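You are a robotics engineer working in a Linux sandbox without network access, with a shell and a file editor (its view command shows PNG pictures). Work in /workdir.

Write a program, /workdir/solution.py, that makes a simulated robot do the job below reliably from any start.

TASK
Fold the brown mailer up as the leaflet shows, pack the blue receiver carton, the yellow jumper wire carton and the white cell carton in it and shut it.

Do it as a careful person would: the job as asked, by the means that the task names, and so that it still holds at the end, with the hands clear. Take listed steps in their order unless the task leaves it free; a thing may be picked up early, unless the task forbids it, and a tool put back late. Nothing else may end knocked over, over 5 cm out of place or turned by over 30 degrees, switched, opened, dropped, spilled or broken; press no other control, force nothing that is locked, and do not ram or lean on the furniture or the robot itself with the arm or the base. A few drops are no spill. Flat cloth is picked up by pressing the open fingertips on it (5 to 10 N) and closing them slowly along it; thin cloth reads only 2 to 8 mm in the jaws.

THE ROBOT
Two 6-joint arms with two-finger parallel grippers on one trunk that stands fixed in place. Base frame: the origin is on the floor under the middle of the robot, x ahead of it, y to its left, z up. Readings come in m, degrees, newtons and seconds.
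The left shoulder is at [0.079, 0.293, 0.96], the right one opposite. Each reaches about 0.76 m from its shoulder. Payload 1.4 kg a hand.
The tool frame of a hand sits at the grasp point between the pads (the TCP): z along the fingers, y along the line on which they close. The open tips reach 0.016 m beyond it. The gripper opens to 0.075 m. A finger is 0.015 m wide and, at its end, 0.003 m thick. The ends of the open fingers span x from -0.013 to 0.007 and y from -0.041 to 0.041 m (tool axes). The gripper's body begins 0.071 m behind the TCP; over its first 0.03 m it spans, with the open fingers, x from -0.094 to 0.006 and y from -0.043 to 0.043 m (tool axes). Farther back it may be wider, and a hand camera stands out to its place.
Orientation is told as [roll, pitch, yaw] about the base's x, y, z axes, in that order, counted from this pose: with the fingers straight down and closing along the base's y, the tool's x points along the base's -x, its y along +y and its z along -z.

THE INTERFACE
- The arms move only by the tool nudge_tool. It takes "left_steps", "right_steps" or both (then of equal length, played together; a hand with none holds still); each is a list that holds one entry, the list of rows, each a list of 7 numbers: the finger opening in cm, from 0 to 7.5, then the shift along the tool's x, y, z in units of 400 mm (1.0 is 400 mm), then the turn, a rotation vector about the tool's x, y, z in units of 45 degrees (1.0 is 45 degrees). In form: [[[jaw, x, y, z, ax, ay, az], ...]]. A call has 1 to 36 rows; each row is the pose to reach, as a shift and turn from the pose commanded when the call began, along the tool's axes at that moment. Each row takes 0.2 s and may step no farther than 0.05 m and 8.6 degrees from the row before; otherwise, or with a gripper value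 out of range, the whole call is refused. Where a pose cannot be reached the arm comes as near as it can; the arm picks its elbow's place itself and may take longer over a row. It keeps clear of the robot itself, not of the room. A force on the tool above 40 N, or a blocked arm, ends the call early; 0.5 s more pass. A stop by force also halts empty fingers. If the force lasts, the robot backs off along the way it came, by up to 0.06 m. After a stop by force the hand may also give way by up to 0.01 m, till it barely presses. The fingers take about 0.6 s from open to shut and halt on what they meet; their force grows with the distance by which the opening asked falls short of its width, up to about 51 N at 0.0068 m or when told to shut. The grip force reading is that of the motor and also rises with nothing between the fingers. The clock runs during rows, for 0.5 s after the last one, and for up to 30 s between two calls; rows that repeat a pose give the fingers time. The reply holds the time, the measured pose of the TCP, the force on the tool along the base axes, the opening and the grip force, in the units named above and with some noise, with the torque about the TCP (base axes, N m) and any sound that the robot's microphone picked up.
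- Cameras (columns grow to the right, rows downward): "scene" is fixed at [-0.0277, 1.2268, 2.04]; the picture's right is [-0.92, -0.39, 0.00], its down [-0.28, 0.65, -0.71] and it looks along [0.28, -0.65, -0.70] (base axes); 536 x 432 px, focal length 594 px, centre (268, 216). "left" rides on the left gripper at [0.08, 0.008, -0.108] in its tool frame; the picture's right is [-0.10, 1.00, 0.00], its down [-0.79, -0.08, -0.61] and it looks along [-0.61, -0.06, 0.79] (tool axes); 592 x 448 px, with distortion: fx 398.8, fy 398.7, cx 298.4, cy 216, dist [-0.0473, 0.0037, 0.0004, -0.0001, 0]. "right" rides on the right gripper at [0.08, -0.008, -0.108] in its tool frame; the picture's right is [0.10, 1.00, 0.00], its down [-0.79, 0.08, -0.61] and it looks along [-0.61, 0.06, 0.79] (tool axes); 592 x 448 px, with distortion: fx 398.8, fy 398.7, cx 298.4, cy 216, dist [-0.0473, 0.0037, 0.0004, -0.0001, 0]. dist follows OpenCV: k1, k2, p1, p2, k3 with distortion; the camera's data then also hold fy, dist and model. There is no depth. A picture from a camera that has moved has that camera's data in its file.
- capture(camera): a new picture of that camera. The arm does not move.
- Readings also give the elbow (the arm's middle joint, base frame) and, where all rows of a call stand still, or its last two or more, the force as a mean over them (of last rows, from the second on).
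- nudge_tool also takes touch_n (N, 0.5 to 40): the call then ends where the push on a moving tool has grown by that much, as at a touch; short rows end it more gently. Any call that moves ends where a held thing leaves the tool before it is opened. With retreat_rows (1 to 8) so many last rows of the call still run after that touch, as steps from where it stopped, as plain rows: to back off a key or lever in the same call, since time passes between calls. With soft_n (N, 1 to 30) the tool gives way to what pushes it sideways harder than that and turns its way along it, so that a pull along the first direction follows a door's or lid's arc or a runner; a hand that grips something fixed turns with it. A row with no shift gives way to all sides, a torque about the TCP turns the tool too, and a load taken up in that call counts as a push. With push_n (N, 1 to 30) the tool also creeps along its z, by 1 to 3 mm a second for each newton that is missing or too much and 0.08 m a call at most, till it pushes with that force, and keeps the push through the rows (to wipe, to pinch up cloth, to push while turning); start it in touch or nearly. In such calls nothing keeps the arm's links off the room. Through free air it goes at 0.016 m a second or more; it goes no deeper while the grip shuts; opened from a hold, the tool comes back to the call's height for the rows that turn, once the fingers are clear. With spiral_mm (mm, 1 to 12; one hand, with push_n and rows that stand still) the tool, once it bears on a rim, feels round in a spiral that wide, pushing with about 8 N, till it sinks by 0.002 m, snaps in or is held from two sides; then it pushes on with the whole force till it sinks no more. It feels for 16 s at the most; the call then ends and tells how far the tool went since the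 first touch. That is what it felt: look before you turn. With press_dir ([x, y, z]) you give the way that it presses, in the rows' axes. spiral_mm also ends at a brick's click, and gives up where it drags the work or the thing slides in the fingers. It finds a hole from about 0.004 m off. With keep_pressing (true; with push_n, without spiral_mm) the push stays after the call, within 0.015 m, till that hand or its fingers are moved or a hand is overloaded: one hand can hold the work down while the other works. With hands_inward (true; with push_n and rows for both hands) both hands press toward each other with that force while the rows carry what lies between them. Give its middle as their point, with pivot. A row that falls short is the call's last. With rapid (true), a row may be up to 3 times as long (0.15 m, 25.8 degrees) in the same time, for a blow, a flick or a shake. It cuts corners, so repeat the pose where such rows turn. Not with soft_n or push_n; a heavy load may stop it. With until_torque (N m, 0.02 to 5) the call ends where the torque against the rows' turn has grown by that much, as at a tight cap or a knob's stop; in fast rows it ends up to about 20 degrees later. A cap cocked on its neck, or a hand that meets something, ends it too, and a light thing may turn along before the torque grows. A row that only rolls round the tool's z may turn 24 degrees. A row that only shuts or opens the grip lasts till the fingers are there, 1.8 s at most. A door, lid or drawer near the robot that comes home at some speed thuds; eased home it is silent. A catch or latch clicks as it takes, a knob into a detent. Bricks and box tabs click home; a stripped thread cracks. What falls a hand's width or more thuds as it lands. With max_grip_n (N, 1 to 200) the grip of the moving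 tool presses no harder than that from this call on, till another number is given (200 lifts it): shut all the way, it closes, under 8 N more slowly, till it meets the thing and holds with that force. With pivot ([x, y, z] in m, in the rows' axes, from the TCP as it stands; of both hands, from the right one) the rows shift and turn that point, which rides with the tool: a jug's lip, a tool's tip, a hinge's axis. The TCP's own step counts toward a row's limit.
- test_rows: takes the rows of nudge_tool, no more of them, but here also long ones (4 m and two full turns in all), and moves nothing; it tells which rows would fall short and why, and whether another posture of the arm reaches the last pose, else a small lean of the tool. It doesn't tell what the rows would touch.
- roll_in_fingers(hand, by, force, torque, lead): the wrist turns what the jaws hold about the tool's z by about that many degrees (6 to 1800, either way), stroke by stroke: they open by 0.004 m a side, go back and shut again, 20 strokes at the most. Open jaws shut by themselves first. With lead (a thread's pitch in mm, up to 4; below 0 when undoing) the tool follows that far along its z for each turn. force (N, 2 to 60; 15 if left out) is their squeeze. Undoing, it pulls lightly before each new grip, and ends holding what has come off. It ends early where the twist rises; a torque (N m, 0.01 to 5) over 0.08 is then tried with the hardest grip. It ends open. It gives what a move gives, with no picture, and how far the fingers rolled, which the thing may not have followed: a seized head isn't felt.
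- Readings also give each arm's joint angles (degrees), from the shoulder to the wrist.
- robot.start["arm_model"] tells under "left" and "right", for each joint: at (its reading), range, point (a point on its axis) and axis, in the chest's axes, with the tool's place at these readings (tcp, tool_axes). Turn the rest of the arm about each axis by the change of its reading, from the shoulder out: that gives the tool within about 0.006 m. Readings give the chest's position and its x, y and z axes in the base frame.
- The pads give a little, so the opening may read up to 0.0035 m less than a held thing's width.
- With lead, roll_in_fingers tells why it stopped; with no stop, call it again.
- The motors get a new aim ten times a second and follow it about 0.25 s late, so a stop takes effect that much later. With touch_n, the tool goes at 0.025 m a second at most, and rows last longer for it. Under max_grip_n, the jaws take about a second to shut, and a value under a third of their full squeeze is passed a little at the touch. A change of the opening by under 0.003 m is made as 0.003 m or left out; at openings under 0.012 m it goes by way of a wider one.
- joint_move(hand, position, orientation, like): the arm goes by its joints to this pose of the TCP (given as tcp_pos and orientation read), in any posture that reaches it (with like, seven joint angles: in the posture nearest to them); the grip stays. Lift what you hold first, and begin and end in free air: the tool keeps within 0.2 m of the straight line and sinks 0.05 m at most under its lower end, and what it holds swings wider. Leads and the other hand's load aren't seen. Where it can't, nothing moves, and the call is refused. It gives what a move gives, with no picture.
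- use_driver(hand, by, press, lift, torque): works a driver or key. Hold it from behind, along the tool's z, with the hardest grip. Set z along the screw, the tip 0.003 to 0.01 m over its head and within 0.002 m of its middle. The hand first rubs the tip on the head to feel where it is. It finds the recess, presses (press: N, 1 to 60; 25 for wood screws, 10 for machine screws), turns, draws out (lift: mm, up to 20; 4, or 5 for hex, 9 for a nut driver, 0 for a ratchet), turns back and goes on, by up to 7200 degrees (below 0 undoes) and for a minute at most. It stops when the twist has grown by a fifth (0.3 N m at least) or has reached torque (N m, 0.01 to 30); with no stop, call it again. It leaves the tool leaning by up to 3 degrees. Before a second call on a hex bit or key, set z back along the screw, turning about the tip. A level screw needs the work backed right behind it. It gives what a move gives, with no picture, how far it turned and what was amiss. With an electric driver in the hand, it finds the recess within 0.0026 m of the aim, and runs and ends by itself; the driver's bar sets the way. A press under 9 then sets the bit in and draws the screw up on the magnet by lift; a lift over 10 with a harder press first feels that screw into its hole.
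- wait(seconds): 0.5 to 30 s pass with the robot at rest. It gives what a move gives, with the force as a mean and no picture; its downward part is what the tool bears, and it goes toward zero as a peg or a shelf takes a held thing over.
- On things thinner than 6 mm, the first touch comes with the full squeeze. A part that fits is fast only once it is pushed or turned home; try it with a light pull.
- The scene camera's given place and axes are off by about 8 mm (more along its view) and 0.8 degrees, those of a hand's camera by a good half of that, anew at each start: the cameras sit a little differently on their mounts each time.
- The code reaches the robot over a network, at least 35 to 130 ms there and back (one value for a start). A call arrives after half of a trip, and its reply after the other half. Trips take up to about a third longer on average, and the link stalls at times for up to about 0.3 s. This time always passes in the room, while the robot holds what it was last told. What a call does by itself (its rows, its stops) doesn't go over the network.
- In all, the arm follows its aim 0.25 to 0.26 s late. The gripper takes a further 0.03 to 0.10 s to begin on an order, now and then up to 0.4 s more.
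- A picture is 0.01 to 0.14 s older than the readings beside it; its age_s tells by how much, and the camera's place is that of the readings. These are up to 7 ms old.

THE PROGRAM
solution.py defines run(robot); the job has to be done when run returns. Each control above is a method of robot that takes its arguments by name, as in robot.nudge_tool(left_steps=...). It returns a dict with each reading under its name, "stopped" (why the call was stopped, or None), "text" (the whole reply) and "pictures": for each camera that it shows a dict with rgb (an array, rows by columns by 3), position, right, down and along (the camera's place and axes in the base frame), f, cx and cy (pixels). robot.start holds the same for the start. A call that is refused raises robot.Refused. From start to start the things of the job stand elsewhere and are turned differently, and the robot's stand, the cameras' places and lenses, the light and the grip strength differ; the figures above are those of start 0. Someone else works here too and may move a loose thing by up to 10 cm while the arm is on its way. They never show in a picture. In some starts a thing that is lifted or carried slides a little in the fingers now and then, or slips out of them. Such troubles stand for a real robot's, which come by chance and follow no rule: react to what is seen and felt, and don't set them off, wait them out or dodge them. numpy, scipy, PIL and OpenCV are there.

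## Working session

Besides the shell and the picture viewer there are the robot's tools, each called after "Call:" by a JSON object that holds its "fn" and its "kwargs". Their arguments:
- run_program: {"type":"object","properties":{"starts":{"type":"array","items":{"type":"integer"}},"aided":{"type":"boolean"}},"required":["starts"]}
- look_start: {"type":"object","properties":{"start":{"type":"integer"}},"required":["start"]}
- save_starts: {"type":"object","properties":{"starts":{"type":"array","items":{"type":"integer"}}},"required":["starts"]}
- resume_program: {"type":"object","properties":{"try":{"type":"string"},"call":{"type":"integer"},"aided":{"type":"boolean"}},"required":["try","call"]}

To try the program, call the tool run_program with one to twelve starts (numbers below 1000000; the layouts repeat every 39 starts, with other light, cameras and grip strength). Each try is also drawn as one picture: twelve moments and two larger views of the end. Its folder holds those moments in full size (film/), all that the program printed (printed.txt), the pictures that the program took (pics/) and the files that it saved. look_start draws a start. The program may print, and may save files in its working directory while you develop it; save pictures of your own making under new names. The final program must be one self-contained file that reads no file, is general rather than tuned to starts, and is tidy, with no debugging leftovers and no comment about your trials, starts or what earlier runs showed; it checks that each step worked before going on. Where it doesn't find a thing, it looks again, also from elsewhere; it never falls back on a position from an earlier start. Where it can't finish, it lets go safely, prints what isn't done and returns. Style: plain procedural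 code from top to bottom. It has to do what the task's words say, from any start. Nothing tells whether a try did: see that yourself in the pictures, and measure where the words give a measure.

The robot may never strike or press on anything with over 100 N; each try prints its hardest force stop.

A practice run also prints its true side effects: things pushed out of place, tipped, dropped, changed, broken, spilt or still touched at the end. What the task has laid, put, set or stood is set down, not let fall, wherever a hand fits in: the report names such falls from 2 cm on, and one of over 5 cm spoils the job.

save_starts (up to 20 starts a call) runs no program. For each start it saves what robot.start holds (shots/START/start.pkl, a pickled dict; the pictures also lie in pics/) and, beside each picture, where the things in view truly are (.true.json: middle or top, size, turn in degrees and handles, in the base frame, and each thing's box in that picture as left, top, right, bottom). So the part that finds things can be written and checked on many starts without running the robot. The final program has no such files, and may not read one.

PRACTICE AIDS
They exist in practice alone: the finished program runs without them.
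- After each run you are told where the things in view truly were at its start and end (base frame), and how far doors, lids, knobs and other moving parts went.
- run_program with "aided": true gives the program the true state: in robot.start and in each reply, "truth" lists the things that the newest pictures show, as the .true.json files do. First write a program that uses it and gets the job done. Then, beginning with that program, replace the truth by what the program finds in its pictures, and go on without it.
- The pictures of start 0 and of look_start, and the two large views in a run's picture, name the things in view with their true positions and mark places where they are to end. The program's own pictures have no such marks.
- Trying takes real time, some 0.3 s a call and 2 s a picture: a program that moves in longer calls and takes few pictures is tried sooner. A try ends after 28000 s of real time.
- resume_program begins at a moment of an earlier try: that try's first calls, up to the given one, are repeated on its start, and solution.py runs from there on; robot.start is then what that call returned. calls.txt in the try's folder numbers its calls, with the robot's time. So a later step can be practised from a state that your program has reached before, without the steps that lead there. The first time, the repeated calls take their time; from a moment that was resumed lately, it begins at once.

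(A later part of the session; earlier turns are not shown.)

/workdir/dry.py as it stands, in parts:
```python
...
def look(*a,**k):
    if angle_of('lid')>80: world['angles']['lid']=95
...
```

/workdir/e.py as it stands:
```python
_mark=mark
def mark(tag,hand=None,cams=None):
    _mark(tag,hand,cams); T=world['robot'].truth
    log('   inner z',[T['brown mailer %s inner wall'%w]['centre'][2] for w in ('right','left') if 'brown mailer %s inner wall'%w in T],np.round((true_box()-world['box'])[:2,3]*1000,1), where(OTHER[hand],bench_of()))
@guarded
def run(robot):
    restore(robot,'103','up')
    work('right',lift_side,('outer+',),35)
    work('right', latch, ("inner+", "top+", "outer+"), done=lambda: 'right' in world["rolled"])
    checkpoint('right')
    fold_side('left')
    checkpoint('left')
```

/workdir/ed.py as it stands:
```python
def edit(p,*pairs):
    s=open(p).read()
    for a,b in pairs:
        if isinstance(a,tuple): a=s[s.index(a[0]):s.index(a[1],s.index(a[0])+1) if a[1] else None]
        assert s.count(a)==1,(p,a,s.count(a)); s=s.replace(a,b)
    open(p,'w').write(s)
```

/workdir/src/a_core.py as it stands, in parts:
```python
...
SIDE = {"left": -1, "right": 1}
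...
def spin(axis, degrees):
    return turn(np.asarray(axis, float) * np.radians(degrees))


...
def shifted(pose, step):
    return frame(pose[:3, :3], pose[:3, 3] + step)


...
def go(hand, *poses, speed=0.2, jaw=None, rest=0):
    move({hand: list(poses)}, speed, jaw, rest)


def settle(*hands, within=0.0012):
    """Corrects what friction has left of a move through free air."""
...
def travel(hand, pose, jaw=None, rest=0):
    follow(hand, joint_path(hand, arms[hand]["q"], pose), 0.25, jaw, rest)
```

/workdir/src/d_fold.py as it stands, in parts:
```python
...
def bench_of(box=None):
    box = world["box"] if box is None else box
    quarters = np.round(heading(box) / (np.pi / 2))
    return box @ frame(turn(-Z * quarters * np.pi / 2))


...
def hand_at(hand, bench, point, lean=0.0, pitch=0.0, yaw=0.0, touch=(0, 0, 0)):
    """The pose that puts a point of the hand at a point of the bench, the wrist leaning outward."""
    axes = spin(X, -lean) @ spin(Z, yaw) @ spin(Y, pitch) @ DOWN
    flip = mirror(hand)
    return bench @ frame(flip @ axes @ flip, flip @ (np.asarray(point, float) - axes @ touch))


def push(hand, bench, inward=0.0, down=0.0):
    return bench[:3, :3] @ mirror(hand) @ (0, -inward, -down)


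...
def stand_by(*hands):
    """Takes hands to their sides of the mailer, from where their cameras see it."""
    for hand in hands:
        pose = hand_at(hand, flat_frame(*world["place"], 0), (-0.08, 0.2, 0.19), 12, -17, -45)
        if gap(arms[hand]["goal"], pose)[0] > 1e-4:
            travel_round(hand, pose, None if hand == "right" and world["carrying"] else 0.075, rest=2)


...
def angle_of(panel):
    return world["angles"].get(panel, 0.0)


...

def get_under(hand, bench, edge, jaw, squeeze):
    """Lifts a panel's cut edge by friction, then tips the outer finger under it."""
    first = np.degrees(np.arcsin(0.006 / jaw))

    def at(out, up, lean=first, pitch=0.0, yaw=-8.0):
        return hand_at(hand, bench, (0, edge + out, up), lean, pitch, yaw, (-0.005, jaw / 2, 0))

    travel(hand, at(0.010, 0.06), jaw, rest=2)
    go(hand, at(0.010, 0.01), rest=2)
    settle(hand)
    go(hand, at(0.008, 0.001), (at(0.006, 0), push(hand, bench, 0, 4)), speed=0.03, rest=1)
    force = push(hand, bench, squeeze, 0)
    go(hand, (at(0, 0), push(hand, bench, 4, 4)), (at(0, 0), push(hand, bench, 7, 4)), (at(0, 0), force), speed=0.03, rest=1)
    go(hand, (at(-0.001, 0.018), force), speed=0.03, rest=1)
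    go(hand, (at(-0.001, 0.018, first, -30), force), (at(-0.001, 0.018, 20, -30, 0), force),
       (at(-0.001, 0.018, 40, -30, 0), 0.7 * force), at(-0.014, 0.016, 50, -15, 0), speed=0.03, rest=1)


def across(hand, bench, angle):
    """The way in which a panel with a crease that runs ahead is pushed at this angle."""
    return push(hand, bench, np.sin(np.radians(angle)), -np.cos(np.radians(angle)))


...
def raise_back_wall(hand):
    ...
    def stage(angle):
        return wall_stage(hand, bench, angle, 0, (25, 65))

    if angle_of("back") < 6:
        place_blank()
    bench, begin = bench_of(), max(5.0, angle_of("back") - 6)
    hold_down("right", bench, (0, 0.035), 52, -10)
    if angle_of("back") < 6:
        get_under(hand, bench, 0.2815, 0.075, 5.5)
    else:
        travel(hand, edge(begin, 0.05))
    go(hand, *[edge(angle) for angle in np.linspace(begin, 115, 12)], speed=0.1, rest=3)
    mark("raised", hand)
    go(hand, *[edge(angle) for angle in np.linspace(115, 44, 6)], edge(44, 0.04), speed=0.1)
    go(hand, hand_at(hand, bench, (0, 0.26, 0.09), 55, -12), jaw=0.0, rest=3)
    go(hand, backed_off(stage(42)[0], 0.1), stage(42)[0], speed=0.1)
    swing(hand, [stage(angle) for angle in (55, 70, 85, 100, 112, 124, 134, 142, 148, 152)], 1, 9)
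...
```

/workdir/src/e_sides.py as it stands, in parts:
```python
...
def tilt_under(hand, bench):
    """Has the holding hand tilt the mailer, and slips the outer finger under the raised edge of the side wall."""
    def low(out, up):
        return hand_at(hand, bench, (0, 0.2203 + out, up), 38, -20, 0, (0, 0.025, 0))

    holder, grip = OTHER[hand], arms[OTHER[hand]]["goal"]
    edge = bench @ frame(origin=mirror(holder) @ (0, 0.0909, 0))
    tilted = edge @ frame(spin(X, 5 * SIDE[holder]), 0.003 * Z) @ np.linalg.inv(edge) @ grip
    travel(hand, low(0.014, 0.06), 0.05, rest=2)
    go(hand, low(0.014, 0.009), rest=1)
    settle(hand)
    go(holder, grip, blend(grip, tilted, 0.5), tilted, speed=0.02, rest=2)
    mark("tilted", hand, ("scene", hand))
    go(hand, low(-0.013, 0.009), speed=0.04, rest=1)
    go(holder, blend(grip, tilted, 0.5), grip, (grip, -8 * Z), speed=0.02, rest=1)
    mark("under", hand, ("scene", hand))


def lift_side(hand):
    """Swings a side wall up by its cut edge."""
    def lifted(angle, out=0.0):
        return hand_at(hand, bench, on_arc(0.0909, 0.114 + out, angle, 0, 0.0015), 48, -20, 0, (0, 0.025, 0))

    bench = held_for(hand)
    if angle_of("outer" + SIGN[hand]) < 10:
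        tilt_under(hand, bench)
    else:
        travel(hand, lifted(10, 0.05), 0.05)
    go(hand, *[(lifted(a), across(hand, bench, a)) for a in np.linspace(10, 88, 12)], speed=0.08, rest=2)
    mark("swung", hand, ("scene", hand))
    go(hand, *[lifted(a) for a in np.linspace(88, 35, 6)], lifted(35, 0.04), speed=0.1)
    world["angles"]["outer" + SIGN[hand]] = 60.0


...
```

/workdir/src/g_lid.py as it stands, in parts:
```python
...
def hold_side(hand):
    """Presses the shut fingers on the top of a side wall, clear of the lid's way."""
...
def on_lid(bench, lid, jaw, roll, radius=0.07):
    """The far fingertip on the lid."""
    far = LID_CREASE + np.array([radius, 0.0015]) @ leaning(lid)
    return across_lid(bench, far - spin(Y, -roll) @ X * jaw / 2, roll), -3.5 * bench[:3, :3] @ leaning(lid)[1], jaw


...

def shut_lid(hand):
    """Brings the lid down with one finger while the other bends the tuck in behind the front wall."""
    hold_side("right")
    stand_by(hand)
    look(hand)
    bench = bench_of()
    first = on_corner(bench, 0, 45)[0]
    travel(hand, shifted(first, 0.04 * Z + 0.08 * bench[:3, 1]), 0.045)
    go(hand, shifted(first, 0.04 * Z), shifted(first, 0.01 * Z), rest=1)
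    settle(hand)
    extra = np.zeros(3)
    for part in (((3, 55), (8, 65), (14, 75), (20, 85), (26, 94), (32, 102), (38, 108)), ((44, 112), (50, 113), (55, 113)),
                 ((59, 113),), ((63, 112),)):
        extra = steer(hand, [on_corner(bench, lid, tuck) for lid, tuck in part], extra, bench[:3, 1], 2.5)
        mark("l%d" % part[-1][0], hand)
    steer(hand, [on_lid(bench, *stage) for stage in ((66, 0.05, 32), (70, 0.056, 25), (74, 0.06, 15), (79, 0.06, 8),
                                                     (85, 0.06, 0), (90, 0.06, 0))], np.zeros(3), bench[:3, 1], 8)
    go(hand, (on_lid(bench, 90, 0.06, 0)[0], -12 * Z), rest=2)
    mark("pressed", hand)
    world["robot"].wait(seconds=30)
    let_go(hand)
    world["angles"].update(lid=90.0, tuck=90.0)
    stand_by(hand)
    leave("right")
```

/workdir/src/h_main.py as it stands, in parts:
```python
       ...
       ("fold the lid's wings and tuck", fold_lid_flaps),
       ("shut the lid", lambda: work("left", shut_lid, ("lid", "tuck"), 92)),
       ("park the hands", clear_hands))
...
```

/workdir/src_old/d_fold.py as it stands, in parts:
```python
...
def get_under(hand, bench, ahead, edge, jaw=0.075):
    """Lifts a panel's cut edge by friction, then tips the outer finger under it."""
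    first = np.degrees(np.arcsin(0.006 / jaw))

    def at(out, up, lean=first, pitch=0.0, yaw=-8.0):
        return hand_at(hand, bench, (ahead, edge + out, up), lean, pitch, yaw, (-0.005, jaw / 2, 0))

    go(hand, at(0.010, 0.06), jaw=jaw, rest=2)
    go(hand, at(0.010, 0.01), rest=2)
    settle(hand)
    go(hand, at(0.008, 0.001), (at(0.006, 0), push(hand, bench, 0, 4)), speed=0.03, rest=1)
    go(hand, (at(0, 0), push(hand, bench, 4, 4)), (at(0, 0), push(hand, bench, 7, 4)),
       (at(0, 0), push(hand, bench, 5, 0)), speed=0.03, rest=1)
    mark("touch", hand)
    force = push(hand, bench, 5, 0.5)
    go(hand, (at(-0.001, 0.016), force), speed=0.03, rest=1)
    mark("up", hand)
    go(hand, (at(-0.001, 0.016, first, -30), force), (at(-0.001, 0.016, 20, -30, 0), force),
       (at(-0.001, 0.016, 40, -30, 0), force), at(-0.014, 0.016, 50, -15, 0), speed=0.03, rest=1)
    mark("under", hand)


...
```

View /workdir/v/a.png

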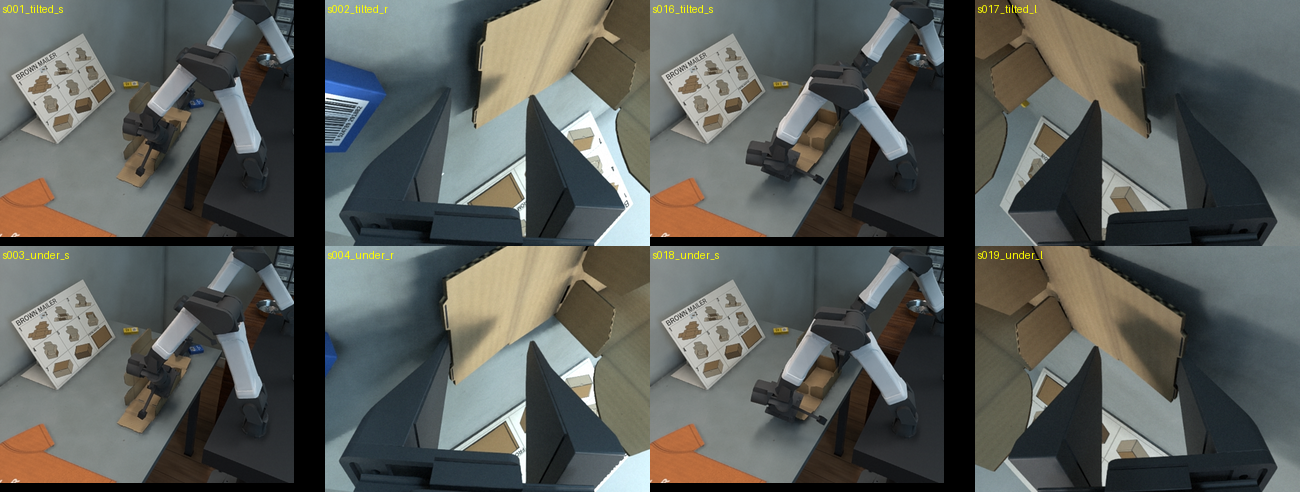

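```bash
cd /workdir && python3 - <<'EOF'
from ed import edit
edit('src/e_sides.py',('spin(X, 5 * SIDE[holder])','spin(X, 6.5 * SIDE[holder])'),('low(-0.013, 0.009)','low(-0.018, 0.009)'),('0.114 + out','0.111 + out'),
 ('    mark("tilted", hand, ("scene", hand))\n',''),('    mark("under", hand, ("scene", hand))\n','    mark("under", hand)\n'),('    mark("swung", hand, ("scene", hand))\n',''),('lifted(35, 0.04)','lifted(35, 0.045)'))
edit('src/d_fold.py',(('def get_under(hand, bench, edge, jaw, squeeze):','def across'),'''def get_under_tuck(hand, bench):
    """Lifts the tuck's cut edge by friction, then tips the outer finger under it."""
    def at(out, up, lean=4.6, pitch=0.0, yaw=-8.0):
        return hand_at(hand, bench, (0, 0.2815 + out, up), lean, pitch, yaw, (-0.005, 0.0375, 0))

    travel(hand, at(0.010, 0.06), 0.075, rest=2)
    go(hand, at(0.010, 0.01), rest=2)
    settle(hand)
    go(hand, at(0.008, 0.001), (at(0.006, 0), push(hand, bench, 0, 4)), speed=0.03, rest=1)
    force = push(hand, bench, 5.5, 0)
    go(hand, (at(0, 0), push(hand, bench, 4, 4)), (at(0, 0), push(hand, bench, 7, 4)), (at(0, 0), force), speed=0.03, rest=1)
    go(hand, (at(-0.001, 0.018), force), speed=0.03, rest=1)
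    go(hand, (at(-0.001, 0.018, pitch=-30), force), (at(-0.001, 0.018, 20, -30, 0), force),
       (at(-0.001, 0.018, 40, -30, 0), 0.7 * force), at(-0.014, 0.016, 50, -15, 0), speed=0.03, rest=1)


'''),('get_under(hand, bench, 0.2815, 0.075, 5.5)','get_under_tuck(hand, bench)'))
edit('src/g_lid.py',(('def shut_lid(hand):','    first = on_corner'),'''def tuck_in(hand, bench):
    """Brings the lid down with one finger while the other bends the tuck in behind the front wall."""
'''),(('    go(hand, (on_lid(bench, 90, 0.06, 0)[0], -12 * Z), rest=2)','    mark("pressed"'),'''

def shut_lid(hand):
    """Closes the lid and presses it home; one that is nearly shut is only pressed, and harder."""
    hold_side("right")
    stand_by(hand)
    look(hand)
    bench, force = bench_of(), 13
    shut = on_lid(bench, 90, 0.06, 0)[0]
    if angle_of("lid") < 65:
        tuck_in(hand, bench)
    else:
        travel(hand, shifted(shut, 0.07 * Z), 0.06)
        go(hand, shifted(shut, 0.03 * Z), shifted(shut, 0.005 * Z), speed=0.05)
        force = 20
    go(hand, (shut, -force * Z), rest=2)
'''))
edit('src/h_main.py',('("lid", "tuck"), 92)','("lid", "tuck"), 90)'))
EOF
echo "def run(robot): stages(robot)" > e.py; python3 dry.py 0.43 2>&1 | tail -15; python3 build.py; cat src/f_pack.py
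```

```text
raise_walls/raise_back_wall J=7 lJ4
raise_walls/raise_front_wall J=3 lJ4 | A=0.038 m5/body
<lambda>/fold_back_ear/fold_flap E=47 l
pack/fetch/pick x=0.016 r
pack/pick/touch_down x=0.025 r
fold_lid_flaps/crease_tuck J=9 rJ4
[]
# ------------------------------------------------------ moving the cartons

GRIP = tool((-0.001, 0, 0.007), 0, -33)
SHORTFALL = np.array([0.004, 0.003, 0.0])  # by which the soft arm misses a place on the mailer's floor
PACKING_PLACE = np.array([0.42, 0.07])
CORNERS = np.array([(1, 1, 0), (-1, 1, 0), (-1, -1, 0), (1, -1, 0)])


def footprint(name, pose):
    length, width, _ = CARTONS[name]
    return place(pose, CORNERS * (length, width, 0) / 2)[:, :2]


def room_from(polygons, point):
    """How far a point lies outside the nearest of some polygons."""
    return -max([cv2.pointPolygonTest(np.float32(corners), (float(point[0]), float(point[1])), True)
                 for corners in polygons] + [-1.0])


def outline_at(box):
    return place(box, np.c_[OUTLINE, np.zeros(len(OUTLINE))])[:, :2]


def viewing_pose(point):
    """A pose from which the right hand's camera looks down at a point of the table, or None."""
    for pitch in (10, 0, -10, 20, -20, -30):
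        for yaw in (0, 30, -30, 60):
            pose = looking_pose("right", np.r_[point, TABLE], 0.3, bearing("right", point) + yaw, pitch)
            corners = place(pose, hand_corners())
            if (corners[:, 2].min() > TABLE + 0.06 and corners[:, 0].max() < 0.62 + 0.5 * max(0, -point[1])
                    and fits("right", pose) and room_for(pose, 0.075) > 0.02):
                return pose
    return None


def find_cartons(*names):
    """Looks for cartons where they were last, then over the table from place to place."""
    missing, last = list(names), [world["cartons"][name][:2, 3] for name in names if name in world["cartons"]]
    places = [np.array((x, y)) for y in (-0.12, -0.22, 0.0, 0.12, 0.24) for x in (0.33, 0.5, 0.66, 0.23)]
    for point in last + sorted(places, key=lambda point: np.linalg.norm(point - last[0]) if last else 0):
        pose = viewing_pose(point)
        if pose is None:
            continue
        travel_round("right", pose)
        go("right", pose, jaw=0.075, rest=3)
        view = take("right")
        for name in list(missing):
            found = spot_carton(view, name, point, 0.17)
            if found is not None:
                world["cartons"][name] = found
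                missing.remove(name)
        if not missing:
            return
    raise Unfinished(f"the {missing[0]} carton isn't found")


def dragging_pose(point, twist):
    """The shut fingertips at a point, with the wrist leaning so that the elbow stays bent; or None."""
    distance = np.linalg.norm((point - arms["right"]["point"][0])[:2])
    yaw = (bearing("right", point) - twist / 6) * np.clip((distance - 0.3) / 0.2, 0, 1)
    for lean in (0, 5, -5, 10, -10, 15, -15, 30, 45):
        pitch = np.interp(distance, (0.3, 0.5, 0.7), (0, -20, -55)) + lean
        pose = tool(point, yaw, pitch) @ frame(spin(Z, twist))
        lowest = place(pose, np.vstack([GRIPPER_BODY, GRIPPER_CAMERA]))[:, 2].min()
        if pitch < 37 and lowest > TABLE + 0.014 and fits("right", pose) and solve("right", pose)[2] > np.radians(42):
            return pose @ frame(origin=(np.clip(0.06 * pose[2, 0], -0.006, 0.005), 0, 0))
    return None


def drag_path(name, goal):
    """Poses that slide a carton to a place; a far carton is pressed nearer to the arm than at its middle."""
    begin = world["cartons"][name][:3, 3] + CARTONS[name][2] * Z
    step, home = np.r_[goal - begin[:2], 0], unit((arms["right"]["point"][0] - begin) * (1, 1, 0))
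    for offset in (-0.006 * unit(step + 1e-9), 0.004 * home, 0.012 * home):
        for twist in (0, -90):
            path = [dragging_pose(begin + share * step + offset, twist) for share in np.linspace(0, 1, 5)]
            if all(pose is not None for pose in path):
                return path
    raise Unfinished(f"the {name} carton is out of reach")


def touch_down(pose, press):
    """Lowers the right hand from just over a pose till it bears on something; tells how much higher that is than the pose."""
    go("right", shifted(pose, 0.012 * Z), speed=0.08, rest=1)
    settle("right")
    rise = 0.0
    for _ in range(3):
        go("right", (shifted(pose, rise * Z), -press * Z), speed=0.01, rest=2)
        rise, before = (true_pose("right") - pose)[2, 3], rise
        if rise > before - 0.002:
            break
    log("touch", round(rise * 1000, 1))
    return rise


def look_closely(name):
    """Corrects a carton's place by a picture from close by; tells whether it is there."""
    found = spot_carton(take("right"), name, world["cartons"][name][:2, 3], 0.025, TABLE + 0.002 * np.arange(-5, 3))
    if found is not None:
        world["cartons"][name] = flat_frame(*found[:2, 3], heading(found))
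    return found is not None


def hovering(pose):
    return shifted(backed_off(pose, 0.02), (0.012 + 0.04 * abs(pose[2, 1])) * Z)


def drag(name, goal):
    """Slides a carton over the table under the shut fingertips and finds it there."""
    path = drag_path(name, goal)
    log("drag", name, path[0][:3, 3], path[-1][:3, 3])
    planned, step = world["cartons"][name], (path[-1] - path[0])[:3, 3]
    travel_round("right", shifted(path[0], 0.07 * Z), 0.0)
    go("right", hovering(path[0]))
    go("right", hovering(path[0]), jaw=0.075, rest=4)
    look_closely(name)
    path = [shifted(pose, (world["cartons"][name] - planned)[:3, 3]) for pose in path]
    go("right", shifted(path[0], 0.03 * Z), jaw=0.0, rest=4)
    rise = touch_down(path[0], 4) * Z
    go("right", *[(shifted(pose, rise), 2 * unit(step + 1e-9) - 4 * Z) for pose in path], speed=0.06, rest=2)
    go("right", (shifted(path[-1], rise), -Z), shifted(path[-1], 0.025 * Z), speed=0.06)
    go("right", shifted(path[-1], 0.07 * Z))
    world["cartons"][name] = shifted(world["cartons"][name], step)
    find_cartons(name)


def passes(begins, ends, points, room):
    """Whether straight ways keep so much room from points, or at least come no nearer to them."""
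    step, offset = ends - begins, points - begins
    share = np.clip((step * offset).sum(-1) / ((step ** 2).sum(-1) + 1e-9), 0, 1)
    nearest = np.linalg.norm(offset - share[..., None] * step, axis=-1)
    return nearest >= np.minimum(room, np.linalg.norm(offset, axis=-1) - 0.002)


def free_places():
    """Where the cartons lie, then the places on the right of the table to which one may be slid."""
    xs = np.arange(max(world["near"] + 0.04, 0.25), min(world["far"] - 0.02, 0.67), 0.02)
    ys = np.arange(world["right"], 0.0, 0.02)
    return np.array([pose[:2, 3] for pose in world["cartons"].values()] + [(x, y) for x in xs for y in ys])


def plan_drags(places, suits, outline):
    """The fewest drags (carton, place), past the others and an outline, after which each carton's place suits it."""
    names = list(world["cartons"])
    suits = np.array([suits[name] for name in names])
    radii = np.array([np.hypot(*CARTONS[name][:2]) / 2 for name in names])
    rim = np.vstack([np.linspace(a, b, 2 + int(np.linalg.norm(b - a) / 0.02)) for a, b in zip(outline, np.roll(outline, 1, 0))])
    ways = np.array([passes(begin, places[:, None], rim, 0.038).all(1) for begin in places])
    ways[:, :len(names)] = False
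    for share in (1.0, 0.8, 0.5):
        series = np.arange(len(names))[None, None]
        for _ in range(5):
            last, longer = series[:, -1], []
            for moved in range(len(names)):
                free = ways[last[:, moved]]
                for other in np.delete(np.arange(len(names)), moved):
                    room, lying = share * (radii[moved] + radii[other]), places[last[:, other], None]
                    free &= passes(places[last[:, moved], None], places, lying, room)
                    free &= np.linalg.norm(places - lying, axis=-1) > room + 0.01
                rows, goals = np.nonzero(free)
                state = last[rows]
                state[:, moved] = goals
                longer.append(np.concatenate([series[rows], state[:, None]], 1))
            series = np.vstack(longer)
            lacks = (~suits[np.arange(len(names)), series[:, -1]]).sum(1)
            if np.any(lacks == 0):
                tracks = places[series[lacks == 0]]
                track = tracks[np.linalg.norm(np.diff(tracks, axis=1), axis=-1).sum((1, 2)).argmin()]
                return [(name, b) for before, after in zip(track, track[1:])
                        for name, a, b in zip(names, before, after) if np.any(a != b)]
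            series = series[np.argsort(lacks + 1.5 * np.random.default_rng(0).random(len(lacks)))[:3000]]
    return []


def clear_cartons():
    """Slides every carton out of the room that the mailer and the hands need for the folding."""
    x, y = world["place"]
    needed = [outline_at(box) for box in turning_path(world["box"], 13)]
    needed.append(np.array([(x - 0.12, y), (x - 0.2, y - 0.1), (x - 0.1, y - 0.22), (x + 0.16, y - 0.22),
                            (x + 0.24, y - 0.1), (x + 0.2, y)]))
    for _ in range(9):
        clear = [min(room_from(needed, corner) for corner in footprint(*item)) > 0.004 for item in world["cartons"].items()]
        if all(clear):
            return
        places = free_places()
        suits = clear + [room_from(needed, point) > 0.046 for point in places[len(clear):]]
        drags = plan_drags(places, dict.fromkeys(world["cartons"], suits), outline_at(world["box"]))
        if not drags:
            break
        drag(*drags[0])
    raise Unfinished("there is no room to fold the mailer")


def walls_outline():
    return place(world["box"], CORNERS * (0.0925, 0.056, 0))[:, :2]


def grasp_of(name, place_at=None, spare=0.0):
    """The carton's frame, where it lies or at another place, turned to suit the hand's usual grip; or None."""
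    lying = world["cartons"][name]
    others = [footprint(*item) for item in world["cartons"].items() if item[0] != name and place_at is None]
    lying = lying if place_at is None else flat_frame(*place_at, heading(lying))
    for half in sorted((0, 180), key=lambda half: abs(wrap(heading(lying) + np.radians(half - 45)))):
        carton = lying @ frame(spin(Z, half))
        poses = [shifted(carton @ GRIP, (-spare, 0, height)) for height in (0, 0.045, 0.09)]
        tips = place(carton, [(0, side * (CARTONS[name][1] / 2 + 0.013), 0) for side in (1, -1)])
        if (min(room_from(others, tip) for tip in tips) > 0.008 + spare
                and all(fits("right", pose, 6 + 400 * spare) and room_for(pose, 0.075) > 0.01 + spare for pose in poses)):
            return carton
    return None


def in_hand():
    return bool(world["carrying"]) and abs(world["reply"]["right_grip_width"] - CARTONS[world["carrying"]][1]) < 0.006


def check_grip():
    if not in_hand():
        raise Hindered("the carton isn't in the hand")


def pick(name):
    """Takes a carton from the table, unless a close look shows that it lies badly for that."""
    travel_round("right", shifted(grasp_of(name) @ GRIP, 0.09 * Z), 0.075)
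    go("right", grasp_of(name) @ shifted(GRIP, (-0.015, 0, 0.035)), rest=2)
    there = look_closely(name)
    if not there or grasp_of(name) is None:
        go("right", shifted(arms["right"]["goal"], 0.05 * Z))
        return there or find_cartons(name)
    pose = grasp_of(name) @ GRIP
    go("right", shifted(pose, 0.035 * Z), shifted(pose, 0.02 * Z), jaw=CARTONS[name][1] + 0.022, rest=1)
    pose = shifted(pose, touch_down(shifted(pose, -0.004 * Z), 2) * Z)
    go("right", pose, speed=0.03, rest=1)
    settle("right")
    world.update(carrying=name, taken_at=pose)
    pinch("right", pose, 20)
    log("picked", name, world["reply"]["right_grip_width"])
    check_grip()
    go("right", shifted(pose, 0.09 * Z), speed=0.12)
    check_grip()


def in_mailer(across, up):
    """The grip of a carton over the mailer's floor; higher up it keeps away from the lid."""
    ahead = np.interp(up, (0.012, 0.07, 0.09), (0.006, -0.008, -0.035))
    return bench_of() @ frame(origin=SHORTFALL + (ahead, across, BOARD + up)) @ GRIP


def enter(across):
    travel_round("right", in_mailer(across, 0.09), None if world["carrying"] else 0.0, rest=1)
    go("right", in_mailer(across, 0.075), speed=0.08, rest=1)
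    settle("right")


def free_spot(name):
    """Where across the mailer there is most room for a carton, and how much is left beside it there."""
    def room(across):
        return min([max(span.min() - across, across - span.max()) for span in spans] + [1.0])

    spans = [footprint(other, pose)[:, 1] for other, pose in world["packed"].items()]
    half = CARTONS[name][1] / 2
    across = max(np.linspace(0.051 - half, half - 0.051, 65), key=room)
    return across, room(across) - half


def set_down(name):
    """Lowers the carton in the hand on the mailer's floor and lets go of it."""
    across = world.pop("gap", free_spot(name)[0])
    enter(across)
    check_grip()
    rise = touch_down(in_mailer(across, 0), 2.5)
    mark("down", "right", ("right",))
    world["carrying"] = None
    go("right", in_mailer(across, rise), jaw=CARTONS[name][1] + 0.004, rest=3)
    go("right", *[in_mailer(across, up) for up in (0.03, 0.07, 0.09)], speed=0.1)


def spread(name):
    """Opens the fingers between the cartons in the mailer to make room for another."""
    across = world["gap"] = free_spot(name)[0]
    floor = bench_of() @ tool(SHORTFALL + (0.019, across, BOARD + 0.003), 0, -41)
    enter(across)
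    go("right", shifted(floor, 0.03 * Z), speed=0.1, rest=1)
    settle("right")
    pose = shifted(floor, (touch_down(floor, 2) + 0.003) * Z)
    for jaw in np.linspace(0.012, CARTONS[name][1] - 0.001, 4):
        go("right", pose, jaw=jaw, rest=1)
    go("right", pose, jaw=0.025, rest=1)
    go("right", shifted(floor, 0.03 * Z), in_mailer(across, 0.07), in_mailer(across, 0.09), speed=0.1)


def move_mailer(x, y):
    if not stands_at(x, y, 0.015, 7):
        bring_mailer(x, y, 0.044)
    if gap(arms["left"]["goal"], park_pose("left"))[0] > 1e-4:
        travel_round("left", park_pose("left"))


def bring_near(name):
    """Slides a carton to where it can be picked up, and others out of its way; tells whether there is a way to do that."""
    places, count = free_places(), len(world["cartons"])
    beside_mailer = (np.arange(len(places)) < count) | (places[:, 1] < PACKING_PLACE[1] - 0.19)
    suits = dict.fromkeys(world["cartons"], beside_mailer)
    suits[name] = [index >= count and beside_mailer[index] and point[0] < 0.52 and grasp_of(name, point, 0.012) is not None
                   for index, point in enumerate(places)]
    drags = plan_drags(places, suits, walls_outline() + (0, 0.14))
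    log("plan", drags)
    for moved, goal in drags:
        path = drag_path(moved, goal)
        if (any(room_for(shifted(pose, up * Z), 0.0) < 0.015 for pose in path for up in (0, 0.07))
                or any(room_from([walls_outline()], pose[:2, 3]) < 0.045 for pose in path)
                or room_for(hovering(path[0]), 0.075) < 0.01):
            move_mailer(*PACKING_PLACE + (0, 0.14))
        drag(moved, goal)
    return bool(drags)


def fetch(names):
    """Picks up the first of some cartons that can be got at, or slides it to where that can be done."""
    for name in names:
        if grasp_of(name, None, 0.004) is not None:
            return pick(name)
        if bring_near(name):
            return None
    raise Unfinished(f"there is no place at which the {names[0]} carton can be picked up")


def look_inside(unsure=None):
    """Finds the mailer and what lies in it from above; a carton that is not seen there is sought on the table."""
    travel_round("right", bench_of() @ tool((-0.033, -0.052, 0.14), 90, 0, -6), 0.075, rest=2)
    if not locate("right", ()):
        raise Hindered("the mailer isn't where it was")
    view = take("right")
    for name in {*world["packed"], unsure} - {None}:
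        for rise, swivel in ((0, 24), (0, 90), (0.01, 90), (0.018, 90)):
            found = spot_carton(view, name, world["box"][:2, 3], 0.075, [TABLE + BOARD + rise], 0.45, swivel)
            if found is not None and room_from([walls_outline()], found[:2, 3]) < -0.012:
                world["packed"][name] = np.linalg.inv(bench_of()) @ found
                world["cartons"].pop(name, None)
                break
    cartons()
    if unsure in world["cartons"]:
        find_cartons(unsure)


def pack():
    """Lays two cartons side by side on the mailer's floor, pushes them apart and lays the third between them."""
    unsure, spreads = None, 3
    for _ in range(24):
        try:
            if not world["carrying"]:
                move_mailer(*PACKING_PLACE)
                look_inside(unsure)
                unsure, left = None, [name for name in CARTONS if name in world["cartons"]]
                if not left:
                    return travel_round("right", park_pose("right"), 0.075)
                if len(left) == 1 and free_spot(left[0])[1] < 0.001 and spreads:
                    spreads -= 1
                    spread(left[0])
                else:
                    fetch(left)
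            if world["carrying"]:
                unsure = world["carrying"]
                set_down(unsure)
        except Hindered:
            log("HINDERED pack", sys.exc_info()[1])
            unsure = None if in_hand() else world["carrying"] or unsure
            world["carrying"] = world["carrying"] if in_hand() else None
            withdraw()
            stand_by("left")
            look("left")
    raise Unfinished("not packed: " + ", ".join(f"the {name} carton" for name in world["cartons"]))
```

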